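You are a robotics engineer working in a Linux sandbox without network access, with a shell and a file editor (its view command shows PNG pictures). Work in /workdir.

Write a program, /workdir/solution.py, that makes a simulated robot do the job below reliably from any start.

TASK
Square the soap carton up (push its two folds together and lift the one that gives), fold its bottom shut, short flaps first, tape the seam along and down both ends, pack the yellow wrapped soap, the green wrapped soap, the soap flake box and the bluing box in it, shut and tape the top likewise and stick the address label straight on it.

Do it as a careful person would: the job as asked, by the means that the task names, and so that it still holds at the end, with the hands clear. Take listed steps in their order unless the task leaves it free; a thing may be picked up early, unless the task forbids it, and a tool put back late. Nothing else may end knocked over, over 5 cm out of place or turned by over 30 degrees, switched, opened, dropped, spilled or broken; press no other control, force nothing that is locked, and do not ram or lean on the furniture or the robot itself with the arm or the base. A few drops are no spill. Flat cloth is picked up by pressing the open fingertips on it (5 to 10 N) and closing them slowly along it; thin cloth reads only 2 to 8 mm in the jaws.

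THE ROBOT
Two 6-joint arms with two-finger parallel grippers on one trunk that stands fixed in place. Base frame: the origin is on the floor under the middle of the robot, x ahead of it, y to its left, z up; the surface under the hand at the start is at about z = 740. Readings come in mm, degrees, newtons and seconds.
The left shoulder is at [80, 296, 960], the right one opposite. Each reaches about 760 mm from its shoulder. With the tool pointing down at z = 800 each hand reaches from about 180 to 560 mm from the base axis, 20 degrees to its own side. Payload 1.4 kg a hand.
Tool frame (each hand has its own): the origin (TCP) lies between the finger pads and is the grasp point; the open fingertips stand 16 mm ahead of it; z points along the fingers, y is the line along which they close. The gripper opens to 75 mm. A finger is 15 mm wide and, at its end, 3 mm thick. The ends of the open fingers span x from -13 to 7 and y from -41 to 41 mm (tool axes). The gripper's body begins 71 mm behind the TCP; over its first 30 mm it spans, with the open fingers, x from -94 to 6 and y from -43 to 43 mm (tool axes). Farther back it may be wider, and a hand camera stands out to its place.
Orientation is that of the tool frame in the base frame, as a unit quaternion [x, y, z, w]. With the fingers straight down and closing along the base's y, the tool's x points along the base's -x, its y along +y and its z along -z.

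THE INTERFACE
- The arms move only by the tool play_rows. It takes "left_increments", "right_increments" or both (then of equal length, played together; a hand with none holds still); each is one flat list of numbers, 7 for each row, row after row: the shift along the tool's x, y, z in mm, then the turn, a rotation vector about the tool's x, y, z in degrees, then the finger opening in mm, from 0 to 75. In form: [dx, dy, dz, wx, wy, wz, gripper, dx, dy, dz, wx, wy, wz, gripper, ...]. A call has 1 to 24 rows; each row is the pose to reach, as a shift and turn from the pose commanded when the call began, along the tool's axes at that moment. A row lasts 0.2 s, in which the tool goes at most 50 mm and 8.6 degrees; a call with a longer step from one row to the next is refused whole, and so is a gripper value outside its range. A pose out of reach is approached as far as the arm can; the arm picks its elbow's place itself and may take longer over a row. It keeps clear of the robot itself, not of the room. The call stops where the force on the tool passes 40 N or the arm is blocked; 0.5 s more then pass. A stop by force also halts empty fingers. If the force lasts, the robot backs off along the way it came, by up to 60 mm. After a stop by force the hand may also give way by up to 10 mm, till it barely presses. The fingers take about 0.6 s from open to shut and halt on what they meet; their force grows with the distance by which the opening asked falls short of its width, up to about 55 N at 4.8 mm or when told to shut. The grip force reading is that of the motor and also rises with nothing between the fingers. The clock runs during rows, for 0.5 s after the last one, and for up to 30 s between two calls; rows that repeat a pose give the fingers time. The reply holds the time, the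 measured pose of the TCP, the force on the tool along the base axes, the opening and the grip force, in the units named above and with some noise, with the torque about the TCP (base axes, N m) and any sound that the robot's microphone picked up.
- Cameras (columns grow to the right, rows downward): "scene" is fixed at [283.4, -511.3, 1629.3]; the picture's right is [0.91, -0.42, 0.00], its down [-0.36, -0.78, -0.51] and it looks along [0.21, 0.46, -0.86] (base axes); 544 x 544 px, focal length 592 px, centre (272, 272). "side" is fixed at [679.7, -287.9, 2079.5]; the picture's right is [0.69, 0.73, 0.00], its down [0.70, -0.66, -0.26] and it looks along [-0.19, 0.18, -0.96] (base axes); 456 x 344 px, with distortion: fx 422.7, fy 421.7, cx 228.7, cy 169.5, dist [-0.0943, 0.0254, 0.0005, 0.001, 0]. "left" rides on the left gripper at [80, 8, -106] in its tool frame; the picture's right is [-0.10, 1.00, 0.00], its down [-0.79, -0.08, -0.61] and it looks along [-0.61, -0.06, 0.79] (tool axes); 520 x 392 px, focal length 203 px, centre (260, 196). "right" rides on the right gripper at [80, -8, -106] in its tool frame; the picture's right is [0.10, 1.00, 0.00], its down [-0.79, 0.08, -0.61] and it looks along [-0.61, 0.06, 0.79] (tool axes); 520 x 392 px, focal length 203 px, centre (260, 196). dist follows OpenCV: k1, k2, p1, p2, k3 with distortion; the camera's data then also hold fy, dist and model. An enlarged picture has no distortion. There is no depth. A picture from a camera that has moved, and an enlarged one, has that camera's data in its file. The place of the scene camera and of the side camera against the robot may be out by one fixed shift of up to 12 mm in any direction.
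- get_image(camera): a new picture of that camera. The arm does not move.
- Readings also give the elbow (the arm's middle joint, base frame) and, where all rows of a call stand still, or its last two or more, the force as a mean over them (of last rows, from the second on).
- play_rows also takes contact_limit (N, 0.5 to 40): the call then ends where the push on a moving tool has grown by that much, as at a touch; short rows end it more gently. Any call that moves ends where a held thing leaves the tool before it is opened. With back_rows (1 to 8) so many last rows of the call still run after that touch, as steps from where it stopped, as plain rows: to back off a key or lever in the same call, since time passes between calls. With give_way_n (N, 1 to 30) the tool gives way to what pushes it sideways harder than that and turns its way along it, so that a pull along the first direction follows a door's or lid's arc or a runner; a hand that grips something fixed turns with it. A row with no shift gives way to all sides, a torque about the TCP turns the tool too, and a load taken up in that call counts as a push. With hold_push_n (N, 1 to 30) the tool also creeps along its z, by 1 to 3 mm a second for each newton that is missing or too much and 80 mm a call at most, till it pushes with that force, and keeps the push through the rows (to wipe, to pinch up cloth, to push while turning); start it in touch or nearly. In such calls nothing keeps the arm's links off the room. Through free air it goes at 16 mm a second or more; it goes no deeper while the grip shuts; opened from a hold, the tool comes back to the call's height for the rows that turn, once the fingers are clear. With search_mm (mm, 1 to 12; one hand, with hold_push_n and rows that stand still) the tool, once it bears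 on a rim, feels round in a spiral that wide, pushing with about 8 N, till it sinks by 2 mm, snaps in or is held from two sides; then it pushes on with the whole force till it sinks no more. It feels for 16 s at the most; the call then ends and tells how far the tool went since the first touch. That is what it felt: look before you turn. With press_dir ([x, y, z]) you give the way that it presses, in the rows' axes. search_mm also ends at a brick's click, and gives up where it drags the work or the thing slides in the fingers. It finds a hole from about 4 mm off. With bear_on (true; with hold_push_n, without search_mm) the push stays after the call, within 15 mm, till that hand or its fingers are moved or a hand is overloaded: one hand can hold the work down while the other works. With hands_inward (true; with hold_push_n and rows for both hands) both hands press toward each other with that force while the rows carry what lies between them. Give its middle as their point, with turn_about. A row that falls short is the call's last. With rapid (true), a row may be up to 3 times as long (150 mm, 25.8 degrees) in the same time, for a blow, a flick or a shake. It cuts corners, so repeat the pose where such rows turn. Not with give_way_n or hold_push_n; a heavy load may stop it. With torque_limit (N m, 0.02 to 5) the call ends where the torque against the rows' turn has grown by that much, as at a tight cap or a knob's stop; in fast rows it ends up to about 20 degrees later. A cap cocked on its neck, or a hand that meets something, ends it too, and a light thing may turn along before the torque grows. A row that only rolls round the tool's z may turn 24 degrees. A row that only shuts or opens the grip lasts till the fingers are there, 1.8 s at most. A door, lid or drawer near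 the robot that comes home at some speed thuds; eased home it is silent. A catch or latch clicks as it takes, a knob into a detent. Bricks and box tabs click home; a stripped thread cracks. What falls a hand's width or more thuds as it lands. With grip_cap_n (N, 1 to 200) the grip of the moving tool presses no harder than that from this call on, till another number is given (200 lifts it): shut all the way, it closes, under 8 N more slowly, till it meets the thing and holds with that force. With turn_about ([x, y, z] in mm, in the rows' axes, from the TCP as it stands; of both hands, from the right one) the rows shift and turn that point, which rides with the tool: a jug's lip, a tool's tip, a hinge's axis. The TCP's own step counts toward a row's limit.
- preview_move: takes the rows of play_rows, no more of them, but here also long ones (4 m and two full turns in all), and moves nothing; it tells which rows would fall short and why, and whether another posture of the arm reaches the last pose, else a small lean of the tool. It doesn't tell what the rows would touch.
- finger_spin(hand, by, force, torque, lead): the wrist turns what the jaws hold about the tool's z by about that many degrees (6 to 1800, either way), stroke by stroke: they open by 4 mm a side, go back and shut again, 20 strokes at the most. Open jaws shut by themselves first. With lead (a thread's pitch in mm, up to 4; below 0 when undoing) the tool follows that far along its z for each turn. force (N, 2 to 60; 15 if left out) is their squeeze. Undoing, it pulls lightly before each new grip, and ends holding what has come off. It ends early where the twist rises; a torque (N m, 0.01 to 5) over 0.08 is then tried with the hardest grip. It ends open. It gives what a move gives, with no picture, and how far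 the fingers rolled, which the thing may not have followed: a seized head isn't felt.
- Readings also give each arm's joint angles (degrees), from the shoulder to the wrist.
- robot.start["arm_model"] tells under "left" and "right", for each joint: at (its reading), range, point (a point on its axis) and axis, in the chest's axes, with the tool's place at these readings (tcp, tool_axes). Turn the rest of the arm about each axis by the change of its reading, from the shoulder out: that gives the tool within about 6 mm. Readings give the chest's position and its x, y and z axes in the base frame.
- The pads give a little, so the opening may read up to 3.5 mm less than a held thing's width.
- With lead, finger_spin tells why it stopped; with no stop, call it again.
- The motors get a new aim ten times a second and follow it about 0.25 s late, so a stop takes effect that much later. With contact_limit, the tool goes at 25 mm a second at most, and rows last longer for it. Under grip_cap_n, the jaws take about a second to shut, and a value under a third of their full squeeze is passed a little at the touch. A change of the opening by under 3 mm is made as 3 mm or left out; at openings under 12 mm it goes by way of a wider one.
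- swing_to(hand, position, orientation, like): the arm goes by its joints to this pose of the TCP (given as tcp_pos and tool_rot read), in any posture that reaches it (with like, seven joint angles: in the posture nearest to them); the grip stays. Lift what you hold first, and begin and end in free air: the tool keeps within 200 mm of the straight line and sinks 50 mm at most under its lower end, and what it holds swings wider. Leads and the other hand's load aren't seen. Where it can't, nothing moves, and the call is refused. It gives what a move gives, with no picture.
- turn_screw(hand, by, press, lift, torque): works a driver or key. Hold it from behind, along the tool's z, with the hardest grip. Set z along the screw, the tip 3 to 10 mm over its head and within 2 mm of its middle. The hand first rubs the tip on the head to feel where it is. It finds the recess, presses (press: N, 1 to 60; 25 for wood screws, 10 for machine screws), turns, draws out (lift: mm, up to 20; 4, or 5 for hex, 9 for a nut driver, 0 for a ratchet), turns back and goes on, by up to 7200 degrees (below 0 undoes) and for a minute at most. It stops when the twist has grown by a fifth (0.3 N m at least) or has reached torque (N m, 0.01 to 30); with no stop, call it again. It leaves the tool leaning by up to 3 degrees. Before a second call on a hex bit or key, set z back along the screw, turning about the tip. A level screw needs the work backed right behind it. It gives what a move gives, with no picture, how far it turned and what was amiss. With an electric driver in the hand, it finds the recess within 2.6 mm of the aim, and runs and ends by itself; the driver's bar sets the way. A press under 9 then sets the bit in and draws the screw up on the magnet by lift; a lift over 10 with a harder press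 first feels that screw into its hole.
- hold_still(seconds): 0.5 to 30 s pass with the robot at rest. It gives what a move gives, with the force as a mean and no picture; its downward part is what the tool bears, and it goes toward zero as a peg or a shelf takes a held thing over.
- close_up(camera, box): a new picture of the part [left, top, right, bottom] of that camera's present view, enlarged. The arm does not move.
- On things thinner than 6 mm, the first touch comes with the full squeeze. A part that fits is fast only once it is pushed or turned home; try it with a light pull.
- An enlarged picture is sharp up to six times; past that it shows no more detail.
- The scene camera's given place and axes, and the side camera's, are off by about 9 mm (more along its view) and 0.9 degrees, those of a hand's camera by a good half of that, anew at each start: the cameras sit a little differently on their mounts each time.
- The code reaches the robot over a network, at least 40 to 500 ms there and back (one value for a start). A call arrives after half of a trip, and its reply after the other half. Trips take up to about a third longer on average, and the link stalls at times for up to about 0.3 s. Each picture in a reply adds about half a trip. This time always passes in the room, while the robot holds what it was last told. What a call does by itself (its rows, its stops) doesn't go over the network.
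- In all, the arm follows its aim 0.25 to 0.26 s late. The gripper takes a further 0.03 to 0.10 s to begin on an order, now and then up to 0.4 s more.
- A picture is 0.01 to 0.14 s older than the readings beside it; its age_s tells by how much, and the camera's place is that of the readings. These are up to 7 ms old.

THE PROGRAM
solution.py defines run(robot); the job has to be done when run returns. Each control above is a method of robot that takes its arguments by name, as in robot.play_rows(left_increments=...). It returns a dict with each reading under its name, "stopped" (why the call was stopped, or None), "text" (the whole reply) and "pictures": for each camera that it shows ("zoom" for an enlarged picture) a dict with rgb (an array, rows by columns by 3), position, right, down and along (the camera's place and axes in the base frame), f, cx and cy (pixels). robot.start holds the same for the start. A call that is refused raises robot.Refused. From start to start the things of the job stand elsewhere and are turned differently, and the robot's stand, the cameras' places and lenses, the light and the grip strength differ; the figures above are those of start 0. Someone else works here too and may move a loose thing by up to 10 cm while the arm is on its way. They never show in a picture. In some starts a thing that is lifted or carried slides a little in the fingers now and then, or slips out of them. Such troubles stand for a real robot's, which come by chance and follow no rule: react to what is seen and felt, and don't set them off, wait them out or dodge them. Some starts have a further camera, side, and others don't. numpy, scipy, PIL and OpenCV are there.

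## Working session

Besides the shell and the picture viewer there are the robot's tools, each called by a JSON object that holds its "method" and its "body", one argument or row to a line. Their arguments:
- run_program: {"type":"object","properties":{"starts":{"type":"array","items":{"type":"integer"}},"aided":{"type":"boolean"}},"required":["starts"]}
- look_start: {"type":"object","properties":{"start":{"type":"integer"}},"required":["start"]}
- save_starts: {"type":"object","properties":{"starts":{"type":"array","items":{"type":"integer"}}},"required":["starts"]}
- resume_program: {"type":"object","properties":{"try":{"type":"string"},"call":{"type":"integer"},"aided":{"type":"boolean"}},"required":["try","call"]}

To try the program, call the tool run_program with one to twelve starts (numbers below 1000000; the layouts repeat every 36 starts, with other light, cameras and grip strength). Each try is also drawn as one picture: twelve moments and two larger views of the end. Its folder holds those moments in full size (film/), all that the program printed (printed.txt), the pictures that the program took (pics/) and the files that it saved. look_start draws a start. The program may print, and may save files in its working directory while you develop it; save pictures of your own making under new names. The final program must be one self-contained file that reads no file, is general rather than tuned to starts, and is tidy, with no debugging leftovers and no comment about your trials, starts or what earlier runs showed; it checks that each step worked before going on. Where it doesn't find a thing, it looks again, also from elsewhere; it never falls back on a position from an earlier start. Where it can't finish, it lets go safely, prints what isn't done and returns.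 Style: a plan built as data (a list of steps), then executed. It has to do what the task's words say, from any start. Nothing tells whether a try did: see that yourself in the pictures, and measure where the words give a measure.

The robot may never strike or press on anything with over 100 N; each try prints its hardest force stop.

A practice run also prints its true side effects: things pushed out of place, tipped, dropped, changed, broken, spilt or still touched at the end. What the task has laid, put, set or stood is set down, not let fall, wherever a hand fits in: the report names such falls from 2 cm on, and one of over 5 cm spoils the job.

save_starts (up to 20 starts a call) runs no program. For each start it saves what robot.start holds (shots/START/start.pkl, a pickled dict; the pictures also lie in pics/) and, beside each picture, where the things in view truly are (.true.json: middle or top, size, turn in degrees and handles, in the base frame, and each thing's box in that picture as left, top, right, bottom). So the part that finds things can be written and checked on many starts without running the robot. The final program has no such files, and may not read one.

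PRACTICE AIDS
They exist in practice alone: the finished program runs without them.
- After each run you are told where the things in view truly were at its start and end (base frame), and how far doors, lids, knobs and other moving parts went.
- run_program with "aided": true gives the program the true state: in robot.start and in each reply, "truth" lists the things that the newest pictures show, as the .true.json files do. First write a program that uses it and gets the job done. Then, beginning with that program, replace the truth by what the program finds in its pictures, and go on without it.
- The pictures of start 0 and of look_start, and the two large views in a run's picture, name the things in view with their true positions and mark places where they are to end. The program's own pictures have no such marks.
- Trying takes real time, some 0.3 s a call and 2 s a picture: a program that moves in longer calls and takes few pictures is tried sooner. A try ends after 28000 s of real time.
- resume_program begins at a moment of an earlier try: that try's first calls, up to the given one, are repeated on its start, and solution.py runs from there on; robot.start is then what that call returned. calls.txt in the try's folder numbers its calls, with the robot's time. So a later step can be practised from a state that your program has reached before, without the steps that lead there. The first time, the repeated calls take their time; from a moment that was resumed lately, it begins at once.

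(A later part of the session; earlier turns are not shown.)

```bash
cd /workdir && cat src/d_rig.py src/n_flaps.py
```

```text
# ---------------------------------------------------------------- moving

class Trouble(Exception):
    """A step did not work out."""


def in_steps(start, goals, step, spin):
    """Rows of poses, by hand, through the goals, no more than step mm and spin degrees apart."""
    rows = []
    for goal in goals:
        far, turned = np.max([start[h].gap(goal[h]) for h in goal], axis=0)
        count = max(1, int(np.ceil(max(far / step, turned / spin) - 1e-6)))
        rows += [{h: start[h].towards(goal[h], (i + 1) / count) for h in goal} for i in range(count)]
        start = goal
    return rows


class Rig:
    """The robot in true coordinates: corrects readings and commands by the calibration."""

    def __init__(self, robot):
        self.robot, self.reply = robot, robot.start
        self.offsets = {h: np.zeros(6) for h in HANDS}
        self.told = {h: self.read(h) for h in HANDS}
        self.aim = {h: self.pose(h) for h in HANDS}
        self.lead = {h: np.zeros(6) for h in HANDS}
        self.led = {h: inverse(h, self.aim[h]) for h in HANDS}
        self.grip = {h: float(np.clip(round(self.opening(h)), 0, 75)) for h in HANDS}
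        self.nominal_mounts = {h: Pose((80, -8 * SIDE[h], -106), tool_axes(
            (-0.6097, 0.0597 * SIDE[h], 0.7902), (0.0974 * SIDE[h], 0.9953, 0))) for h in HANDS}
        self.mounts = dict(self.nominal_mounts)
        self.scene = View(robot.start["pictures"]["scene"], "scene")
        self.casts = dict.fromkeys(CAMERAS, np.zeros(3))
        self.held, self.unsure, self.heard = dict.fromkeys(HANDS, NOTHING), set(), []

    def read(self, hand):
        return Pose(self.reply[hand + "_tcp_pos"], Rotation.from_quat(self.reply[hand + "_tool_rot"]).as_matrix())

    def opening(self, hand):
        return self.reply[hand + "_opening"]

    def to_true(self, hand, pose):
        q = inverse(hand, pose)
        return forward(hand, q + sag(q) + self.offsets[hand])

    def pose(self, hand):
        return self.to_true(hand, self.read(hand))

    def room(self, hand, pose):
        """Degrees that the joints have left to their ends at this pose."""
        q = inverse(hand, pose) - self.offsets[hand]
        return min((q - SAFE_RANGE[:, 0]).min(), (SAFE_RANGE[:, 1] - q).min())

    def adopt(self, calibration):
        self.offsets, self.mounts = calibration["offsets"], calibration["mounts"]
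        self.scene.pose = nudged(self.scene.told, calibration["scene"])
        self.aim = {h: forward(h, self.led[h] + self.offsets[h]) for h in HANDS}

    def balls(self, hand):
        """Balls that cover the whole arm as it stands, with what it holds."""
        pose = self.pose(hand)
        q = inverse(hand, pose)
        return np.vstack([hand_balls(hand, pose, round(self.opening(hand)), q),
                          placed(arm_frames(hand, q)[0], UPPER_BALLS), placed(pose, self.held[hand])])

    def look(self, camera, box=None):
        if box is None:
            picture = self.robot.get_image(camera=camera)["pictures"][camera]
        else:
            picture = self.robot.close_up(camera=camera, box=[int(v) for v in box])["pictures"]["zoom"]
        view = View(picture, camera, self.scene.pose)
        if camera in HANDS:
            tool = view.told @ self.nominal_mounts[camera].inv()
            view.joints = inverse(camera, tool)
            view.pose = self.to_true(camera, tool) @ self.mounts[camera]
        view.cast = self.casts[camera]
        view.mask_out(np.vstack([self.balls(h) for h in HANDS]))
        return view

    def look_at(self, place, size, cameras=CAMERAS):
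        """Views of the space this wide around a place, from those of the cameras that have it before them."""
        views = []
        for camera in cameras:
            if camera in HANDS:
                pose, f, frame = self.pose(camera) @ self.mounts[camera], 203, vec(520, 392)
            else:
                pose, f, frame = self.scene.pose, self.scene.f, 2 * self.scene.centre
            local = pose.inv()(place)
            depth = max(local[2], 1)
            middle, half = frame / 2 + f * local[:2] / depth, frame / frame[1] * f * size / 2 / depth
            if local[2] > 40 and (np.abs(middle - frame / 2) < frame / 2 + 0.4 * half).all():
                low = np.clip(middle - half, 0, frame - 2 * half)
                views.append(self.look(camera, (*low, *low + 2 * half) if half[1] < 0.4 * frame[1] else None))
        return views

    def command(self, hand, pose):
        """The pose to ask for, with the joints led on by as much as their friction holds them back."""
        q = inverse(hand, pose) - self.offsets[hand]
        self.lead[hand] = np.clip(self.lead[hand] + 2.5 * (q - self.led[hand]), -FRICTION, FRICTION)
        self.led[hand] = q
        return forward(hand, np.clip(q - sag(q) + self.lead[hand], SAFE_RANGE[:, 0], SAFE_RANGE[:, 1]))

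    def follow(self, paths, grips=None, step=35.0, spin=7.0, rest=0, may_stop=False, **options):
        """Leads one or both hands through lists of poses in step."""
        grips = {h: float((grips or {}).get(h, self.grip[h])) for h in paths}
        goals = [{h: path[min(k, len(path) - 1)] for h, path in paths.items()}
                 for k in range(max(len(path) for path in paths.values()))]
        goals = in_steps(self.aim, goals, step, spin)
        rows = in_steps(self.told, [{h: self.command(h, goal[h]) for h in paths} for goal in goals], 49.5, 8.5)
        rows += [rows[-1]] * rest
        self.grip.update(grips)
        for first in range(0, len(rows), 24):
            chunk, increments = rows[first:first + 24], {}
            for h in paths:
                shifts = [self.told[h].inv() @ row[h] for row in chunk]
                increments[h + "_increments"] = [float(v) for s in shifts for v in (*s.p, *turn_of(s.R), grips[h])]
            self.reply = self.robot.play_rows(**increments, **options)
            self.heard += re.findall(r"\w+", " ".join(re.findall(r"heard: (.*)", self.reply["text"])))
            short = re.search(r"(\w+) hand out of reach.*?row (\d+)", self.reply["text"])
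            stopped = self.reply["stopped"] or short and short[0]
            if stopped: log('STOP', [l for l in self.reply["text"].split(chr(10)) if not l.startswith(('left_', 'right_', 'chest', 'time')) and 'allow a turn' not in l])  # DEV
            for h in paths:
                self.told[h], self.aim[h] = chunk[int(short[2]) - 1 if short else -1][h], goals[-1][h]
                dev_lag(self, h)  # DEV
                if stopped:
                    self.aim[h] = self.to_true(h, self.told[h])
                if self.reply["stopped"] or short and short[1] == h:
                    self.told[h], self.aim[h] = self.read(h), self.pose(h)
                    self.unsure.add(h)
            if stopped and may_stop:
                return
            if stopped:
                raise Trouble(f"stopped: {stopped}")

    def both(self, pairs, **options):
        """Leads both hands through a list of poses by hand."""
        self.follow({h: [pair[h] for pair in pairs] for h in HANDS}, **options)

    def wait(self, seconds):
        self.reply = self.robot.hold_still(seconds=seconds)

    def resync(self, hand):
        """In free air: sets the commanded pose anew, which a call that ended early leaves in doubt."""
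        self.aim[hand] = self.pose(hand)
        self.told[hand] = told = self.command(hand, self.aim[hand])
        self.reply = self.robot.swing_to(hand=hand, position=told.p.tolist(), like=self.reply[hand + "_joint angles"],
                                         orientation=Rotation.from_matrix(told.R).as_quat().tolist())
        self.unsure.discard(hand)

    def go(self, hand, *poses, grip=None, **options):
        self.follow({hand: poses}, None if grip is None else {hand: grip}, **options)

    def set_grip(self, hand, grip, rest=3, **options):
        self.go(hand, self.aim[hand], grip=grip, rest=rest, **options)

    def settle(self, hand, goal, within=1.5, tries=3):
        """Moves the command on until the hand itself stands at the goal."""
        for _ in range(tries):
            at = self.pose(hand)
            far, turned = at.gap(goal)
            aim = self.aim[hand]
            if max(far, turned) < within or aim.gap(at)[0] > 30:
                break
            self.go(hand, Pose(aim.p + 0.9 * (goal.p - at.p), turn(0.9 * turn_of(goal.R @ at.R.T)) @ aim.R), rest=1)

# ---------------------------------------------------------------- folding the flaps

KEPT_AT = 27


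def creasing_plan(job, hand):
    """An open hand's pose, by flap angle, as one finger folds its short flap in and the other stays outside."""
    side = -SIDE[hand]

    def pose(x, angle, gap=0.0):
        toward, left, spin = blend(x[:9], angle, (0, 70, 131))
        box, radius = job.carton.squared(), np.interp(angle, (0, 90), (66, 58))
        return on_flap(box, hand, angle, radius, x[9], leaning(box, toward, side * left, spin), gap, 75, -side)

    def stances(x):
        box = job.carton.squared()
        return [Stance({hand: pose(x, angle, gap)}, carton_blocks(box, {"far": 0, "near": 0, hand: angle}, solid=False), {hand: 75})
                for angle, gap in ((0, 20), (0, 0), (35, 0), (70, 0), (100, 0), (131, 0))]

    x, left = tune(stances, (0, 25, 0, 0, 15, 0, 0, 0, 0, -35), (15, 15, 20, 12, 12, 12, 8, 3, 3, 10), job.obstacles("carton"))
    log('  crease', hand, x, round(left, 1))  # DEV
    return functools.partial(pose, x)


def keeping_plan(job):
    """The closed right hand's pose, by flap angle and distance from the hinge, on its short flap."""
    def pose(x, angle, gap=0.0, radius=60):
        box = job.carton.pose
        return on_flap(box, "right", angle, radius, x[6], leaning(box, *blend(x[:6], angle, (0, 95))), gap)

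    def stances(x):
        return [Stance({"right": pose(x, *place)}, carton_blocks(job.carton.pose, {"far": far, "near": near, "right": place[0]}))
                for *place, far, near in ((0, 20, 0, 0), (0, 0, 0, 0), (95, 0, KEPT_AT, 43, 30), (95, 0, KEPT_AT, 72, 0))]

    x, left = tune(stances, (-10, -12, -90, 0, -22, -90, -14), (12, 4, 10, 10, 4, 10, 8), job.obstacles("carton"))
    log('  keep', x, round(left, 1))  # DEV
    return functools.partial(pose, x)


def keep_down(job, pose, start=0):
    """The right fingertip folds its short flap flat, and slides back along it to make way for the long flaps."""
    rig, box = job.rig, job.carton.pose

    def push(angle, radius):
        firmly = np.interp(angle, (50, 95), (2, 1))
        return pushing("right", pose(angle, 0, radius), firmly * flap_push(box, "right", angle, radius))

    if start < 75:
        rig.go("right", *[push(angle, 60) for angle in np.linspace(0, 48, 6)], step=15)
        dev_note(job, 'keep48')  # DEV
        rig.go("right", *[push(angle, 60) for angle in np.linspace(58, 98, 5)], step=15, rest=10)
        dev_note(job, 'keep98')  # DEV
    rig.go("right", *[push(95, radius) for radius in (45, 36, KEPT_AT)], step=8, rest=1)
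    for _ in range(3):
        _, along, height = box.inv()(rig.pose("right")(TIP) - pose(95, 0, KEPT_AT)(TIP) + box.p)
        log('   kept at', round(along, 1), round(height, 1))  # DEV
        if along < 4:
            break
        rig.go("right", rig.aim["right"].shifted(-0.8 * along * box.R[:, 1]), step=6, rest=1)
    dev_note(job, 'kept')  # DEV
    job.keeping = [pose(95, 0, KEPT_AT), pose(0, 25)]


def fold_short_flaps(job):
    """Each flap is pinched against its wall, so that it stays down; over the goods, the right one is held down instead."""
    rig, creasing = job.rig, ["left"] if job.packed else list(HANDS)

    def plan():
        poses = {h: creasing_plan(job, h) if h in creasing else keeping_plan(job) for h in HANDS}
        return {h: poses[h](0, 20) for h in HANDS}, poses

    poses = approach(job, plan, {h: 75 * (h in creasing) for h in HANDS})
    box = job.carton.squared()

    def push(hand, angle):
        return pushing(hand, poses[hand](angle), flap_push(box, hand, angle, 60), vec(0, SIDE[hand] * 39, 14))

    rig.follow({h: [poses[h](0)] for h in HANDS}, step=20)
    first = [h for h in creasing if job.carton.upper[h] > 45] or creasing
    for hands in filter(None, (first, [h for h in creasing if h not in first])):
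        rig.follow({h: [push(h, angle) for angle in np.linspace(0, 131, 14)] for h in hands}, step=20, rest=1)
        dev_note(job, '131')  # DEV
        rig.follow({h: [poses[h](131)] for h in hands}, dict.fromkeys(hands, 0), rest=6, may_stop=True)
    if job.packed:
        keep_down(job, poses["right"])
    else:
        rig.wait(3)
    dev_note(job, 'pinched')  # DEV
    rig.follow({h: [poses[h](131)] for h in creasing}, dict.fromkeys(creasing, 75), rest=2, may_stop=True)
    rig.follow({h: [poses[h](angle) for angle in (115, 100, 85, 70)] + [poses[h](70).backed(70)] for h in creasing}, step=25)
    job.carton = Carton(box, 90, {**job.carton.upper, "left": 95.0, "right": 95.0}, job.carton.lower)
    stand_back(job, creasing)
    see_carton(job, *HANDS, reach=24, swing=8)
    if min(job.carton.upper[h] for h in HANDS) < 80:
        raise Trouble("a short flap has sprung back")


def flap_grip(box, flap, angle, x):
    """The left hand on the left end of a long flap."""
    tilt, radius, along = x[0], 62 + limited(x[1], 10), 96 + limited(x[2], 13)
    frame, side = flap_frame(box, flap, angle), box.R[:, 1]
    return Pose(frame((0, 0, radius)) + along * side, tool_axes(-side * cos(tilt) - frame.R[:, 2] * sin(tilt), -frame.R[:, 2]))


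def winding(box, flap, angle, x, twist=3.0):
    """The pose to command so that the gripped flap comes to this angle."""
    pose = pushing("left", flap_grip(box, flap, angle, x), -3.5 * UP)
    return Pose(pose.p, turn(-twist * flap_frame(box, flap, 0).R[:, 1]) @ pose.R)


def fold_long_flap(job, flap):
    """The left hand rolls it most of the way down and lets it spring back to about half."""
    rig = job.rig

    def plan():
        box, start = job.carton.pose, job.carton.upper[flap]
        others = carton_blocks(box, {f: angle for f, angle in job.carton.upper.items() if f != flap})

        def stances(x):
            for angle, back, opening in ((start, 50, 30), (start, 0, 30), (35, 0, 4), (x[3], 0, 4), (45, 60, 25)):
                yield Stance({"left": flap_grip(box, flap, angle, x).backed(back)}, others, {"left": opening})
            yield Stance({"left": winding(box, flap, x[3], x)})

        x, left = tune(stances, (20, 0, 0, 74), (15, 3, 2, 1.6), job.obstacles("carton"))
        log('  grip', flap, x, round(left, 1))  # DEV
        return {"left": flap_grip(box, flap, start, x).backed(50)}, x

    x = approach(job, plan, {"left": 32}, flap)
    box, start = job.carton.pose, job.carton.upper[flap]
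    rig.go("left", flap_grip(box, flap, start, x), step=15, rest=1)
    rig.settle("left", flap_grip(box, flap, start, x), tries=1)
    rig.set_grip("left", 0)
    if not 1 < rig.opening("left") < 6:
        raise Trouble(f"the fingers missed the {flap} flap")

    wound = functools.partial(winding, box, flap, x=x)
    rig.go("left", wound(start, twist=0), *[wound(angle) for angle in np.linspace(start + 7, max(start + 7, 32), 5)], step=15, rest=1)
    dev_note(job, '35')  # DEV
    if job.keeping and flap == "near":
        rig.go("right", *job.keeping, step=15)
        job.keeping = None
        dev_note(job, 'unkept')  # DEV
    rig.go("left", *[wound(angle) for angle in np.linspace(40, x[3], 5)], step=15, rest=2, may_stop=True)
    rig.wait(3)
    dev_note(job, '72')  # DEV
    rig.go("left", flap_grip(box, flap, 60, x), flap_grip(box, flap, 45, x), step=15, spin=8)
    rig.set_grip("left", 25, rest=2, may_stop=True)
    rig.go("left", flap_grip(box, flap, 45, x).backed(75), step=20)
    job.carton.upper[flap] = 42.0
    dev_note(job, 'released')  # DEV
    see_carton(job, flap)
    if job.carton.upper[flap] < 30:
        raise Trouble(f"the {flap} flap has sprung back")


def straddle(box, x, height):
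    """The open left hand across the seam, a fingertip over each long flap."""
    axes = leaning(box, 0, x[1], -90)
    return Pose(box((0, x[0], LONG_HINGE + BOARD / 2 + height)) - axes @ vec(-5, 0, 15), axes)


def press_flaps_shut(job):
    """Presses both long flaps flat with the left hand and keeps them so; gives that hand's pose."""
    rig = job.rig

    def plan():
        box = job.carton.pose

        def stances(x):
            return [Stance({"left": straddle(box, x, 85)}, openings={"left": 75}),
                    Stance({"left": straddle(box, x, 0)}, carton_blocks(box, SHUT), {"left": 55})]

        x = tune(stances, (80, 38), (5, 10), job.obstacles("carton"))[0]
        return {"left": straddle(box, x, 90)}, x

    x = approach(job, plan, {"left": 75})
    box = job.carton.pose
    rig.go("left", straddle(box, x, 55), pushing("left", straddle(box, x, 30), -4 * UP), step=15, rest=1)
    rig.go("left", pushing("left", straddle(box, x, 0), -12 * UP), grip=55, step=10, rest=3)
    st(rig, 'pressed')  # DEV
    if box.inv()(rig.pose("left")((-5, 0, 15)))[2] > LONG_HINGE + 14:
        raise Trouble("the long flaps do not go down")
    ajar, job.carton.upper, job.pressing = job.carton.upper, dict(SHUT), True
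    see_carton(job)
    job.mishaps = [Carton(job.carton.pose, 90, ajar, job.carton.lower)] * (ajar != SHUT)
    return straddle(box, x, 0)
```

```bash
cd /workdir && ls; ls runs 2>/dev/null | tail -3; cat dev/lg; D=$(ls -d */*073* 2>/dev/null | head); echo $D
```

```text
__pycache__
dev
last
mk
pics
runs
shots
solution.py
src
src_old
start0
073_start120
073_start121
073_start122
#!/bin/bash
# dev/lg RUN START [from-regex] : compact log
f=/workdir/runs/$1_start$2/log.txt
sed -n "/${3:-.}/,\$p" $f | grep -v "^   plan\|^  drag " | sed 's/  */ /g; s/\[ /[/g; s/\. / /g; s/\.\]/]/g' | cut -c1-${W:-210}
runs/073_start109 runs/073_start116 runs/073_start117 runs/073_start118 runs/073_start119 runs/073_start120 runs/073_start121 runs/073_start122
```

```bash
cd /workdir && grep -n "STOP" runs/073_start120/log.txt | cut -c1-900; grep -n "" runs/073_start120/calls.txt | sed -n 388,402p | cut -c1-330; cat src/e_plan.py
```

```text
210:STOP ['stopped in row 4 (right hand): the held thing left the tool; the commanded pose is now the measured one']
235:STOP ['stops so far: 1, the hardest at 40 N', 'stopped in row 1 (left hand): the force on the tool passed its limit at 40 N (the readings are from after the stop); the commanded pose is now the measured one']
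388:388 710.2 s play_rows
389:389 712.4 s play_rows
390:390 713.3 s play_rows
391:391 714.7 s play_rows
392:392 715.8 s play_rows
393:393 715.9 s close_up
394:394 716.0 s get_image
395:395 716.1 s get_image
396:396 719.5 s swing_to
397:397 725.0 s play_rows
398:398 725.1 s close_up
399:399 725.2 s close_up
400:400 727.3 s play_rows
401:401 728.2 s play_rows
402:402 729.2 s play_rows

# ---------------------------------------------------------------- choosing postures

class Stance:
    """Poses of one or both hands at one moment, with the work that their tips may touch.
    Poses that are only commanded, in order to press on something, need to clear nothing but the robot."""

    def __init__(self, poses, work=(), openings=None, held=(), others=(), commanded=False):
        self.poses, self.work, self.openings, self.held = poses, list(work), openings or {}, held
        self.others, self.commanded = list(others), commanded


COMFORT = vec(10, 10, 14, 10, 10, 12)


def strain(stance, obstacles):
    """How far joints and clearances fall short of what is comfortable; all zero if they don't."""
    parts, bodies = [], []
    for hand, pose in stance.poses.items():
        q, opening = inverse(hand, pose), stance.openings.get(hand, 0)
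        parts.append(1.5 * (COMFORT - np.minimum(q - SAFE_RANGE[:, 0], SAFE_RANGE[:, 1] - q)))
        bodies.append(hand_balls(hand, pose, opening, q))
        if stance.commanded:
            parts.append(12 - clearances(bodies[-1], ROBOT))
            continue
        behind_tips = np.linalg.norm(gripper_balls(opening)[:, [0, 2]] - (0, 15), axis=1)
        wanted = np.r_[np.clip(0.2 * behind_tips - 3, -3, 12), np.full(9, 15)]
        parts.append(wanted - clearances(bodies[-1], stance.work + [TABLE_TOP]))
        parts.append(14 - clearances(bodies[-1], obstacles + stance.others + ROBOT))
    if len(stance.held):
        parts.append(10 - clearances(stance.held, obstacles + ROBOT))
        bodies[-1] = np.vstack([bodies[-1], stance.held])
    if len(bodies) == 2:
        parts.append(25 - balls_apart(*bodies))
    return np.maximum(np.concatenate(parts), 0)


def worst(stances, obstacles):
    return max(strain(stance, obstacles).max() for stance in stances)


def minimise(residuals, x, rounds=14, longest=1.5):
    """Damped Gauss-Newton steps on the sum of squares; gives the numbers and their residuals."""
    now, damping = residuals(x), 1.0
    for _ in range(rounds):
        slopes = np.array([residuals(x + d) - now for d in 0.02 * np.eye(len(x))]).T / 0.02
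        for _ in range(5):
            step = np.linalg.solve(slopes.T @ slopes + damping * np.eye(len(x)), -slopes.T @ now)
            step *= min(1.0, longest / (np.abs(step).max() + 1e-9))
            after = residuals(x + step)
            if after @ after < now @ now:
                break
            damping, longest = 5 * damping, 0.6 * np.abs(step).max()
        else:
            break
        gain, x, now, damping = now @ now - after @ after, x + step, after, damping / 3
        if gain < 0.3 + 0.01 * (now @ now):
            break
    return x, now


def tune(stances_of, usual, leeway, obstacles=(), starts=()):
    """The numbers near the usual ones for which all stances are comfortable, and the worst strain left."""
    usual, leeway, best = np.array(usual, float), np.array(leeway, float), None

    def residuals(x):
        return np.concatenate([2 * x] + [strain(s, list(obstacles)) for s in stances_of(usual + leeway * x)])

    for first in (usual, *starts):
        x, left = minimise(residuals, (np.array(first) - usual) / leeway)
        if best is None or left @ left < best[0]:
            best = left @ left, usual + leeway * x, left[len(x):].max()
        if best[2] < 3:
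            break
    return best[1:]


def leaning(frame, toward, left, spin):
    """Fingers down in a frame, the hand spun about them and then leant along its x and y."""
    return frame.R @ turn((-left, toward, 0)) @ rz(spin) @ DOWN


# ---------------------------------------------------------------- ways through free air

class Space:
    """Tells which joint angles of one arm keep clear of blocks and of the other arm."""

    def __init__(self, rig, hand, blocks, other, opening, held):
        self.hand, self.blocks, self.other = hand, list(blocks) + ROBOT + [TABLE_TOP], other
        self.opening, self.held = opening, held
        self.low, self.high = (SAFE_RANGE + rig.offsets[hand][:, None] + (2, -2)).T
        self.ends = []

    def balls(self, q):
        pose = forward(self.hand, q)
        return np.vstack([hand_balls(self.hand, pose, self.opening, q), placed(pose, self.held)])

    def room(self, q):
        balls = self.balls(q)
        return min(clearances(balls, self.blocks).min(), balls_apart(balls, self.other).min() - 8)

    def free(self, q):
        """Well clear, or near an end of the way and no closer to things than that end is."""
        return self.room(q) >= min([22] + [room - 1.5 + 0.7 * np.abs(q - end).max() for end, room in self.ends])

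    def open_between(self, a, b):
        count = int(np.abs((b - a) * JOINT_REACH).sum() / 14) + 2
        return all(self.free(a + (b - a) * share) for share in (0.5 + 0.618 * np.arange(count)) % 1)

    def way(self, start, goal):
        """Joint angles from start to goal, by way of as few and as near postures as can be found."""
        self.ends = [(q, self.room(q)) for q in (start, goal)]
        if self.open_between(start, goal):
            return [start, goal]
        random = np.random.default_rng(0)
        trees = [[start]], [[goal]]
        for k in range(1500):
            mine, theirs = trees[k % 2], trees[1 - k % 2]
            stem = mine[random.integers(len(mine))]
            spread = random.choice([4, 10, 20]) * vec(0.7, 0.7, 0.7, 1.2, 1.2, 1.5)
            share = random.choice([0, 0.3, 0.5])
            q = np.clip(stem[-1] + share * (theirs[0][0] - stem[-1]) + random.normal(0, spread), self.low, self.high)
            if self.free(q) and self.open_between(stem[-1], q):
                mine.append(stem + [q])
                for branch in sorted(theirs, key=lambda b: np.abs(b[-1] - q).sum())[:2]:
                    if self.open_between(q, branch[-1]):
                        return self.shortened((mine[-1] + branch[::-1])[::1 - 2 * (k % 2)])
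        raise Trouble(f"no free way for the {self.hand} hand")

    def shortened(self, way):
        for _ in range(3):
            for i in range(len(way) - 2, 0, -1):
                if self.open_between(way[i - 1], way[i + 1]):
                    del way[i]
                    continue
                nearer = 0.6 * way[i] + 0.2 * (way[i - 1] + way[i + 1])
                if self.free(nearer) and all(self.open_between(nearer, way[j]) for j in (i - 1, i + 1)):
                    way[i] = nearer
        return way


JOINT_REACH = vec(6, 6, 5, 4, 3, 2)


def row_joints(hand, way, step):
    """Joint angles along a way, one row of motion apart."""
    rows = [way[0]]
    for a, b in zip(way, way[1:]):
        count = int(np.abs(b - a).max() / 0.8) + 1
        fine = [a + (b - a) * (i + 1) / count for i in range(count)]
        for q in fine[:-1]:
            far, turned = forward(hand, rows[-1]).gap(forward(hand, q))
            if far > 0.8 * step or turned > step / 7:
                rows.append(q)
        rows.append(b)
    return rows


def travel(rig, goals, blocks, grips=None, step=44.0, rest=0):
    """Takes one or both hands through free air to their goals, together where that is safe."""
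    grips = grips or {}
    for hand in rig.unsure & set(goals):
        rig.resync(hand)
    at = {h: inverse(h, rig.pose(h) if h not in goals else rig.aim[h]) for h in HANDS}
    spaces = {h: Space(rig, h, blocks, None, max(rig.grip[h], grips.get(h, 0)), rig.held[h]) for h in HANDS}
    ends = {h: inverse(h, goal) for h, goal in goals.items()}
    order = sorted(goals, key=lambda h: -balls_apart(spaces[h].balls(ends[h]), spaces[OTHER[h]].balls(at[OTHER[h]])).min())
    rows = {}
    for hand in order:
        if rig.room(hand, goals[hand]) < -2:
            raise Trouble(f"out of reach for the {hand} hand")
        spaces[hand].other = spaces[OTHER[hand]].balls(at[OTHER[hand]])
        rows[hand] = row_joints(hand, spaces[hand].way(at[hand], ends[hand]), step)
        at[hand] = ends[hand]
    if len(order) == 2:
        first, second = order
        for wait in range(0, len(rows[first]) + 3, 3):
            later = rows[second][:1] * wait + rows[second]
            pairs = [(rows[first][min(k, len(rows[first]) - 1)], q) for k, q in enumerate(later + later[-1:] * len(rows[first]))]
            if all(balls_apart(spaces[first].balls(a), spaces[second].balls(b)).min() > 25 for a, b in pairs):
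                break
        rows[second] = later
    rig.follow({h: [forward(h, q) for q in rows[h][1:]] for h in rows}, grips, step=49, spin=8.4, rest=rest)
```

```bash
cd /workdir && W=200 dev/lg 073 122 "--- 3 " | sed -n 1,60p; sed -n 1,40p src/i_things.py | grep -n "GOODS" -A6 | head -20
```

```text
--- 3 bring the goods within reach
 slide bluing left [-75 0 0] [-61.6 18.7 -14.3] 1.5 1.9
 slide bluing right [-75 0 0] [62.7 -46 -15 ] 1.5 0.0
 v0086_thing m=0.86 sr [607.8 105.2 756 ] moved 2 1.0 bluing box err [2.2 0.7 0 ] -0.6 tilt 0
 LAG r 62 F 8.1 slide
 on top l t=92 p [330.6 327 996.4] err [0.8 3.4 0.1] [0.1 0.1 -0 ] F [2 -1 0.7] op 0.0 room 14
 on top r t=92 p [600.6 101.1 781.4] err [19.5 13.9 41.9] [4 -5.9 -0.1] F [-4.5 -4.7 4.9] op 0.0 room 15
 LAG r 60 F 8.2 slide
 LAG r 54 F 5.1 slide
 slid l t=96 p [330.5 327.1 996.3] err [0.7 3.5 0 ] [0.1 0.1 -0 ] F [2.4 -1 0.9] op 0.0 room 14
 slid r t=96 p [530.6 94.6 754.9] err [14.7 6.6 18.3] [2.2 -3.8 -0.7] F [5.1 3.5 -0.4] op 0.0 room 39
 v0098_thing m=0.20 sr [536.7 91.6 756 ] moved 6 10.1 bluing box err [-27 -17.8 -7 ] 4.6 tilt 90
 searched bluing box 0.6636358241879773
 slide soap f right [-120 0 0] [81.1 -51.2 -16.4] 153.1 0.9
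 v0112_thing m=0.66 sr [729.2 -51.8 759 ] moved 4 0.7 soap flake box err [2.9 -1.7 0 ] 0.2 tilt 0
 LAG r 67 F 7.0 slide
 on top l t=120 p [329.7 327.4 996.3] err [-0 3.8 0 ] [0.2 0.1 0.1] F [1.8 -0.7 0.7] op 0.0 room 14
 on top r t=120 p [720.1 -54.4 784.3] err [24.2 9.6 48.5] [2.5 -7.7 0.3] F [-4.5 -1.2 5.2] op 0.0 room 14
 LAG r 67 F 7.8 slide
 LAG r 66 F 5.6 slide
 LAG r 65 F 7.8 slide
 LAG r 63 F 6.0 slide
 LAG r 60 F 5.0 slide
 slid l t=127 p [329.6 327.4 996.3] err [-0.1 3.8 0 ] [0.2 0.1 0.1] F [1.4 0.4 0 ] op 0.0 room 14
 slid r t=127 p [579.3 -62.4 753 ] err [12 2.5 15.8] [0.7 -3.7 -0.4] F [3.2 1.2 0.1] op 0.0 room 38
 v0129_thing m=0.24 sr [610.9 -57.8 759 ] moved 27 5.6 soap flake box err [-9.2 -2 -7 ] 10.8 tilt 90
 searched soap flake box 0.6339650668713377
 slide soap f left [-30 52 0] [61.3 -41.5 -15.6] 114.1 0.0
 v0143_thing m=0.77 sl [621 -56.8 766 ] moved 2 0.0 soap flake box err [0.8 -1 0 ] 0.2 tilt 90
 LAG l 58 F 8.4 slide
 on top l t=148 p [615.7 -46.6 804.2] err [17.6 -12.9 40.4] [-4 -5.2 -0.3] F [-5.5 3.7 5.2] op 0.0 room 17
 on top r t=148 p [318.5 -385.6 995.9] err [1 -1.9 -0.4] [-0.4 0.3 -0.1] F [0.8 -0.3 -0.5] op 0.0 room 18
 LAG l 59 F 8.3 slide
 LAG l 56 F 7.9 slide
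 LAG l 54 F 6.7 slide
 slid l t=152 p [587.6 3.2 804.2] err [24.8 -23 43.4] [-5.9 -7.1 -0.7] F [4.7 -3.8 2.8] op 0.0 room 44
 slid r t=152 p [318.5 -385.7 996.1] err [1 -2 -0.2] [-0.4 0.3 -0.2] F [0.6 0.1 -1.3] op 0.0 room 18
 v0155_thing m=0.78 sl [592.1 -11.2 766 ] moved 6 0.0 soap flake box err [1 -1.1 0 ] 0.2 tilt 90
 slide soap f left [0 15 0] [46.4 -34 -15 ] 110.9 0.0
 v0160_thing m=0.78 sl [591.4 -11.2 766 ] moved 1 0.0 soap flake box err [0.3 -1.1 0 ] 0.2 tilt 90
 on top l t=166 p [586.8 -3.4 805.9] err [14.8 -12.3 31.7] [-3.5 -4.4 -0.6] F [5.6 -0.3 6.5] op 0.0 room 19
 on top r t=166 p [318.9 -385.9 996.8] err [1.4 -2.3 0.5] [-0.4 0.1 -0.2] F [0.6 0 -0.9] op 0.0 room 18
 slid l t=168 p [589.7 12.1 806.2] err [16 -23.6 35.8] [-5.3 -5.5 -1.3] F [5.1 -3.5 4.8] op 0.0 room 23
 slid r t=168 p [318.6 -385.9 997.3] err [1.1 -2.2 1 ] [-0.4 0 -0.2] F [1.5 -0.3 -0.2] op 0.0 room 18
 v0170_thing m=0.72 sl [593.2 1.5 766 ] moved 3 0.0 soap flake box err [1.8 -0.3 0 ] 0.2 tilt 90
 slide soap f left [-3.9 14.5 0 ] [-101.4 26.4 -19 ] 101.6 0.8
 v0181_thing m=0.73 sl [592.5 -0.7 766 ] moved 2 0.8 soap flake box err [1.1 -2.6 0 ] -0.6 tilt 90
 on top l t=187 p [586.9 6.3 807.5] err [16.9 -9.1 30.5] [-2.6 -4.7 -0.3] F [-6.6 2.5 4.6] op 0.0 room 8
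 on top r t=187 p [318.8 -386.3 997.9] err [1.3 -2.6 1.6] [-0.4 -0.1 -0.3] F [0.5 -0.3 -0.7] op 0.0 room 18
 slid l t=189 p [586 19.7 807.4] err [23.6 -23.6 35.4] [-4.7 -7.5 -2.2] F [5.4 -5 4.6] op 0.0 room 7
 slid r t=189 p [318.8 -386.3 997.9] err [1.3 -2.6 1.6] [-0.4 -0.1 -0.3] F [1.4 0.5 -0.3] op 0.0 room 18
 v0191_thing m=0.70 sl [591.3 12.1 766 ] moved 4 0.8 soap flake box err [1.7 0.2 0 ] -0.8 tilt 90
 v0200_thing m=0.60 sl [590.5 12.8 766 ] moved 1 0.0 soap flake box err [0.9 1 0 ] -0.8 tilt 90
 put l t=221 p [368.2 225.8 764.5] err [-2.7 1.3 3.5] [0.2 0.4 -0.4] F [-0.5 0.5 6.1] op 37.4 room 15
 put r t=221 p [319.1 -386.3 998.6] err [1.6 -2.7 2.3] [-0.6 -0.2 -0.3] F [1 0.8 0.2] op 0.0 room 18
DONE 3 bring the goods within reach call 118 t=225.9 real 482 cpu 87
--- 4 square the carton up
 v0230_carton m=0.22 slr [435.5 -248.7 746.5] 1.7 moved 2 0.0 wall 2 err [-0.5 -0.8 -0.5] 0.1 TRUE [436 -247.9 747 ] yaw 1.6 top [100 3 0] walls 2.0 {}
 LAG l 72 F 27.4 square_up
 LAG r 105 F 19.5 square_up
4:GOODS = {"yellow wrapped soap": ("yellow", vec(95, 44, 38)), "green wrapped soap": ("green", vec(95, 44, 38)),
5-         "soap flake box": ("pink", vec(100, 52, 38)), "bluing box": ("blue", vec(70, 46, 32))}
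6-LABEL, LABEL_LEVEL, FEEDER = vec(114, 76, 0), TABLE + 75, Block(Pose((25.5, 0, -37.5)), (118, 120, 75))
7-GUN_LEVEL = TABLE + 29
8-
9-
10-def good_model(colour, size):
```

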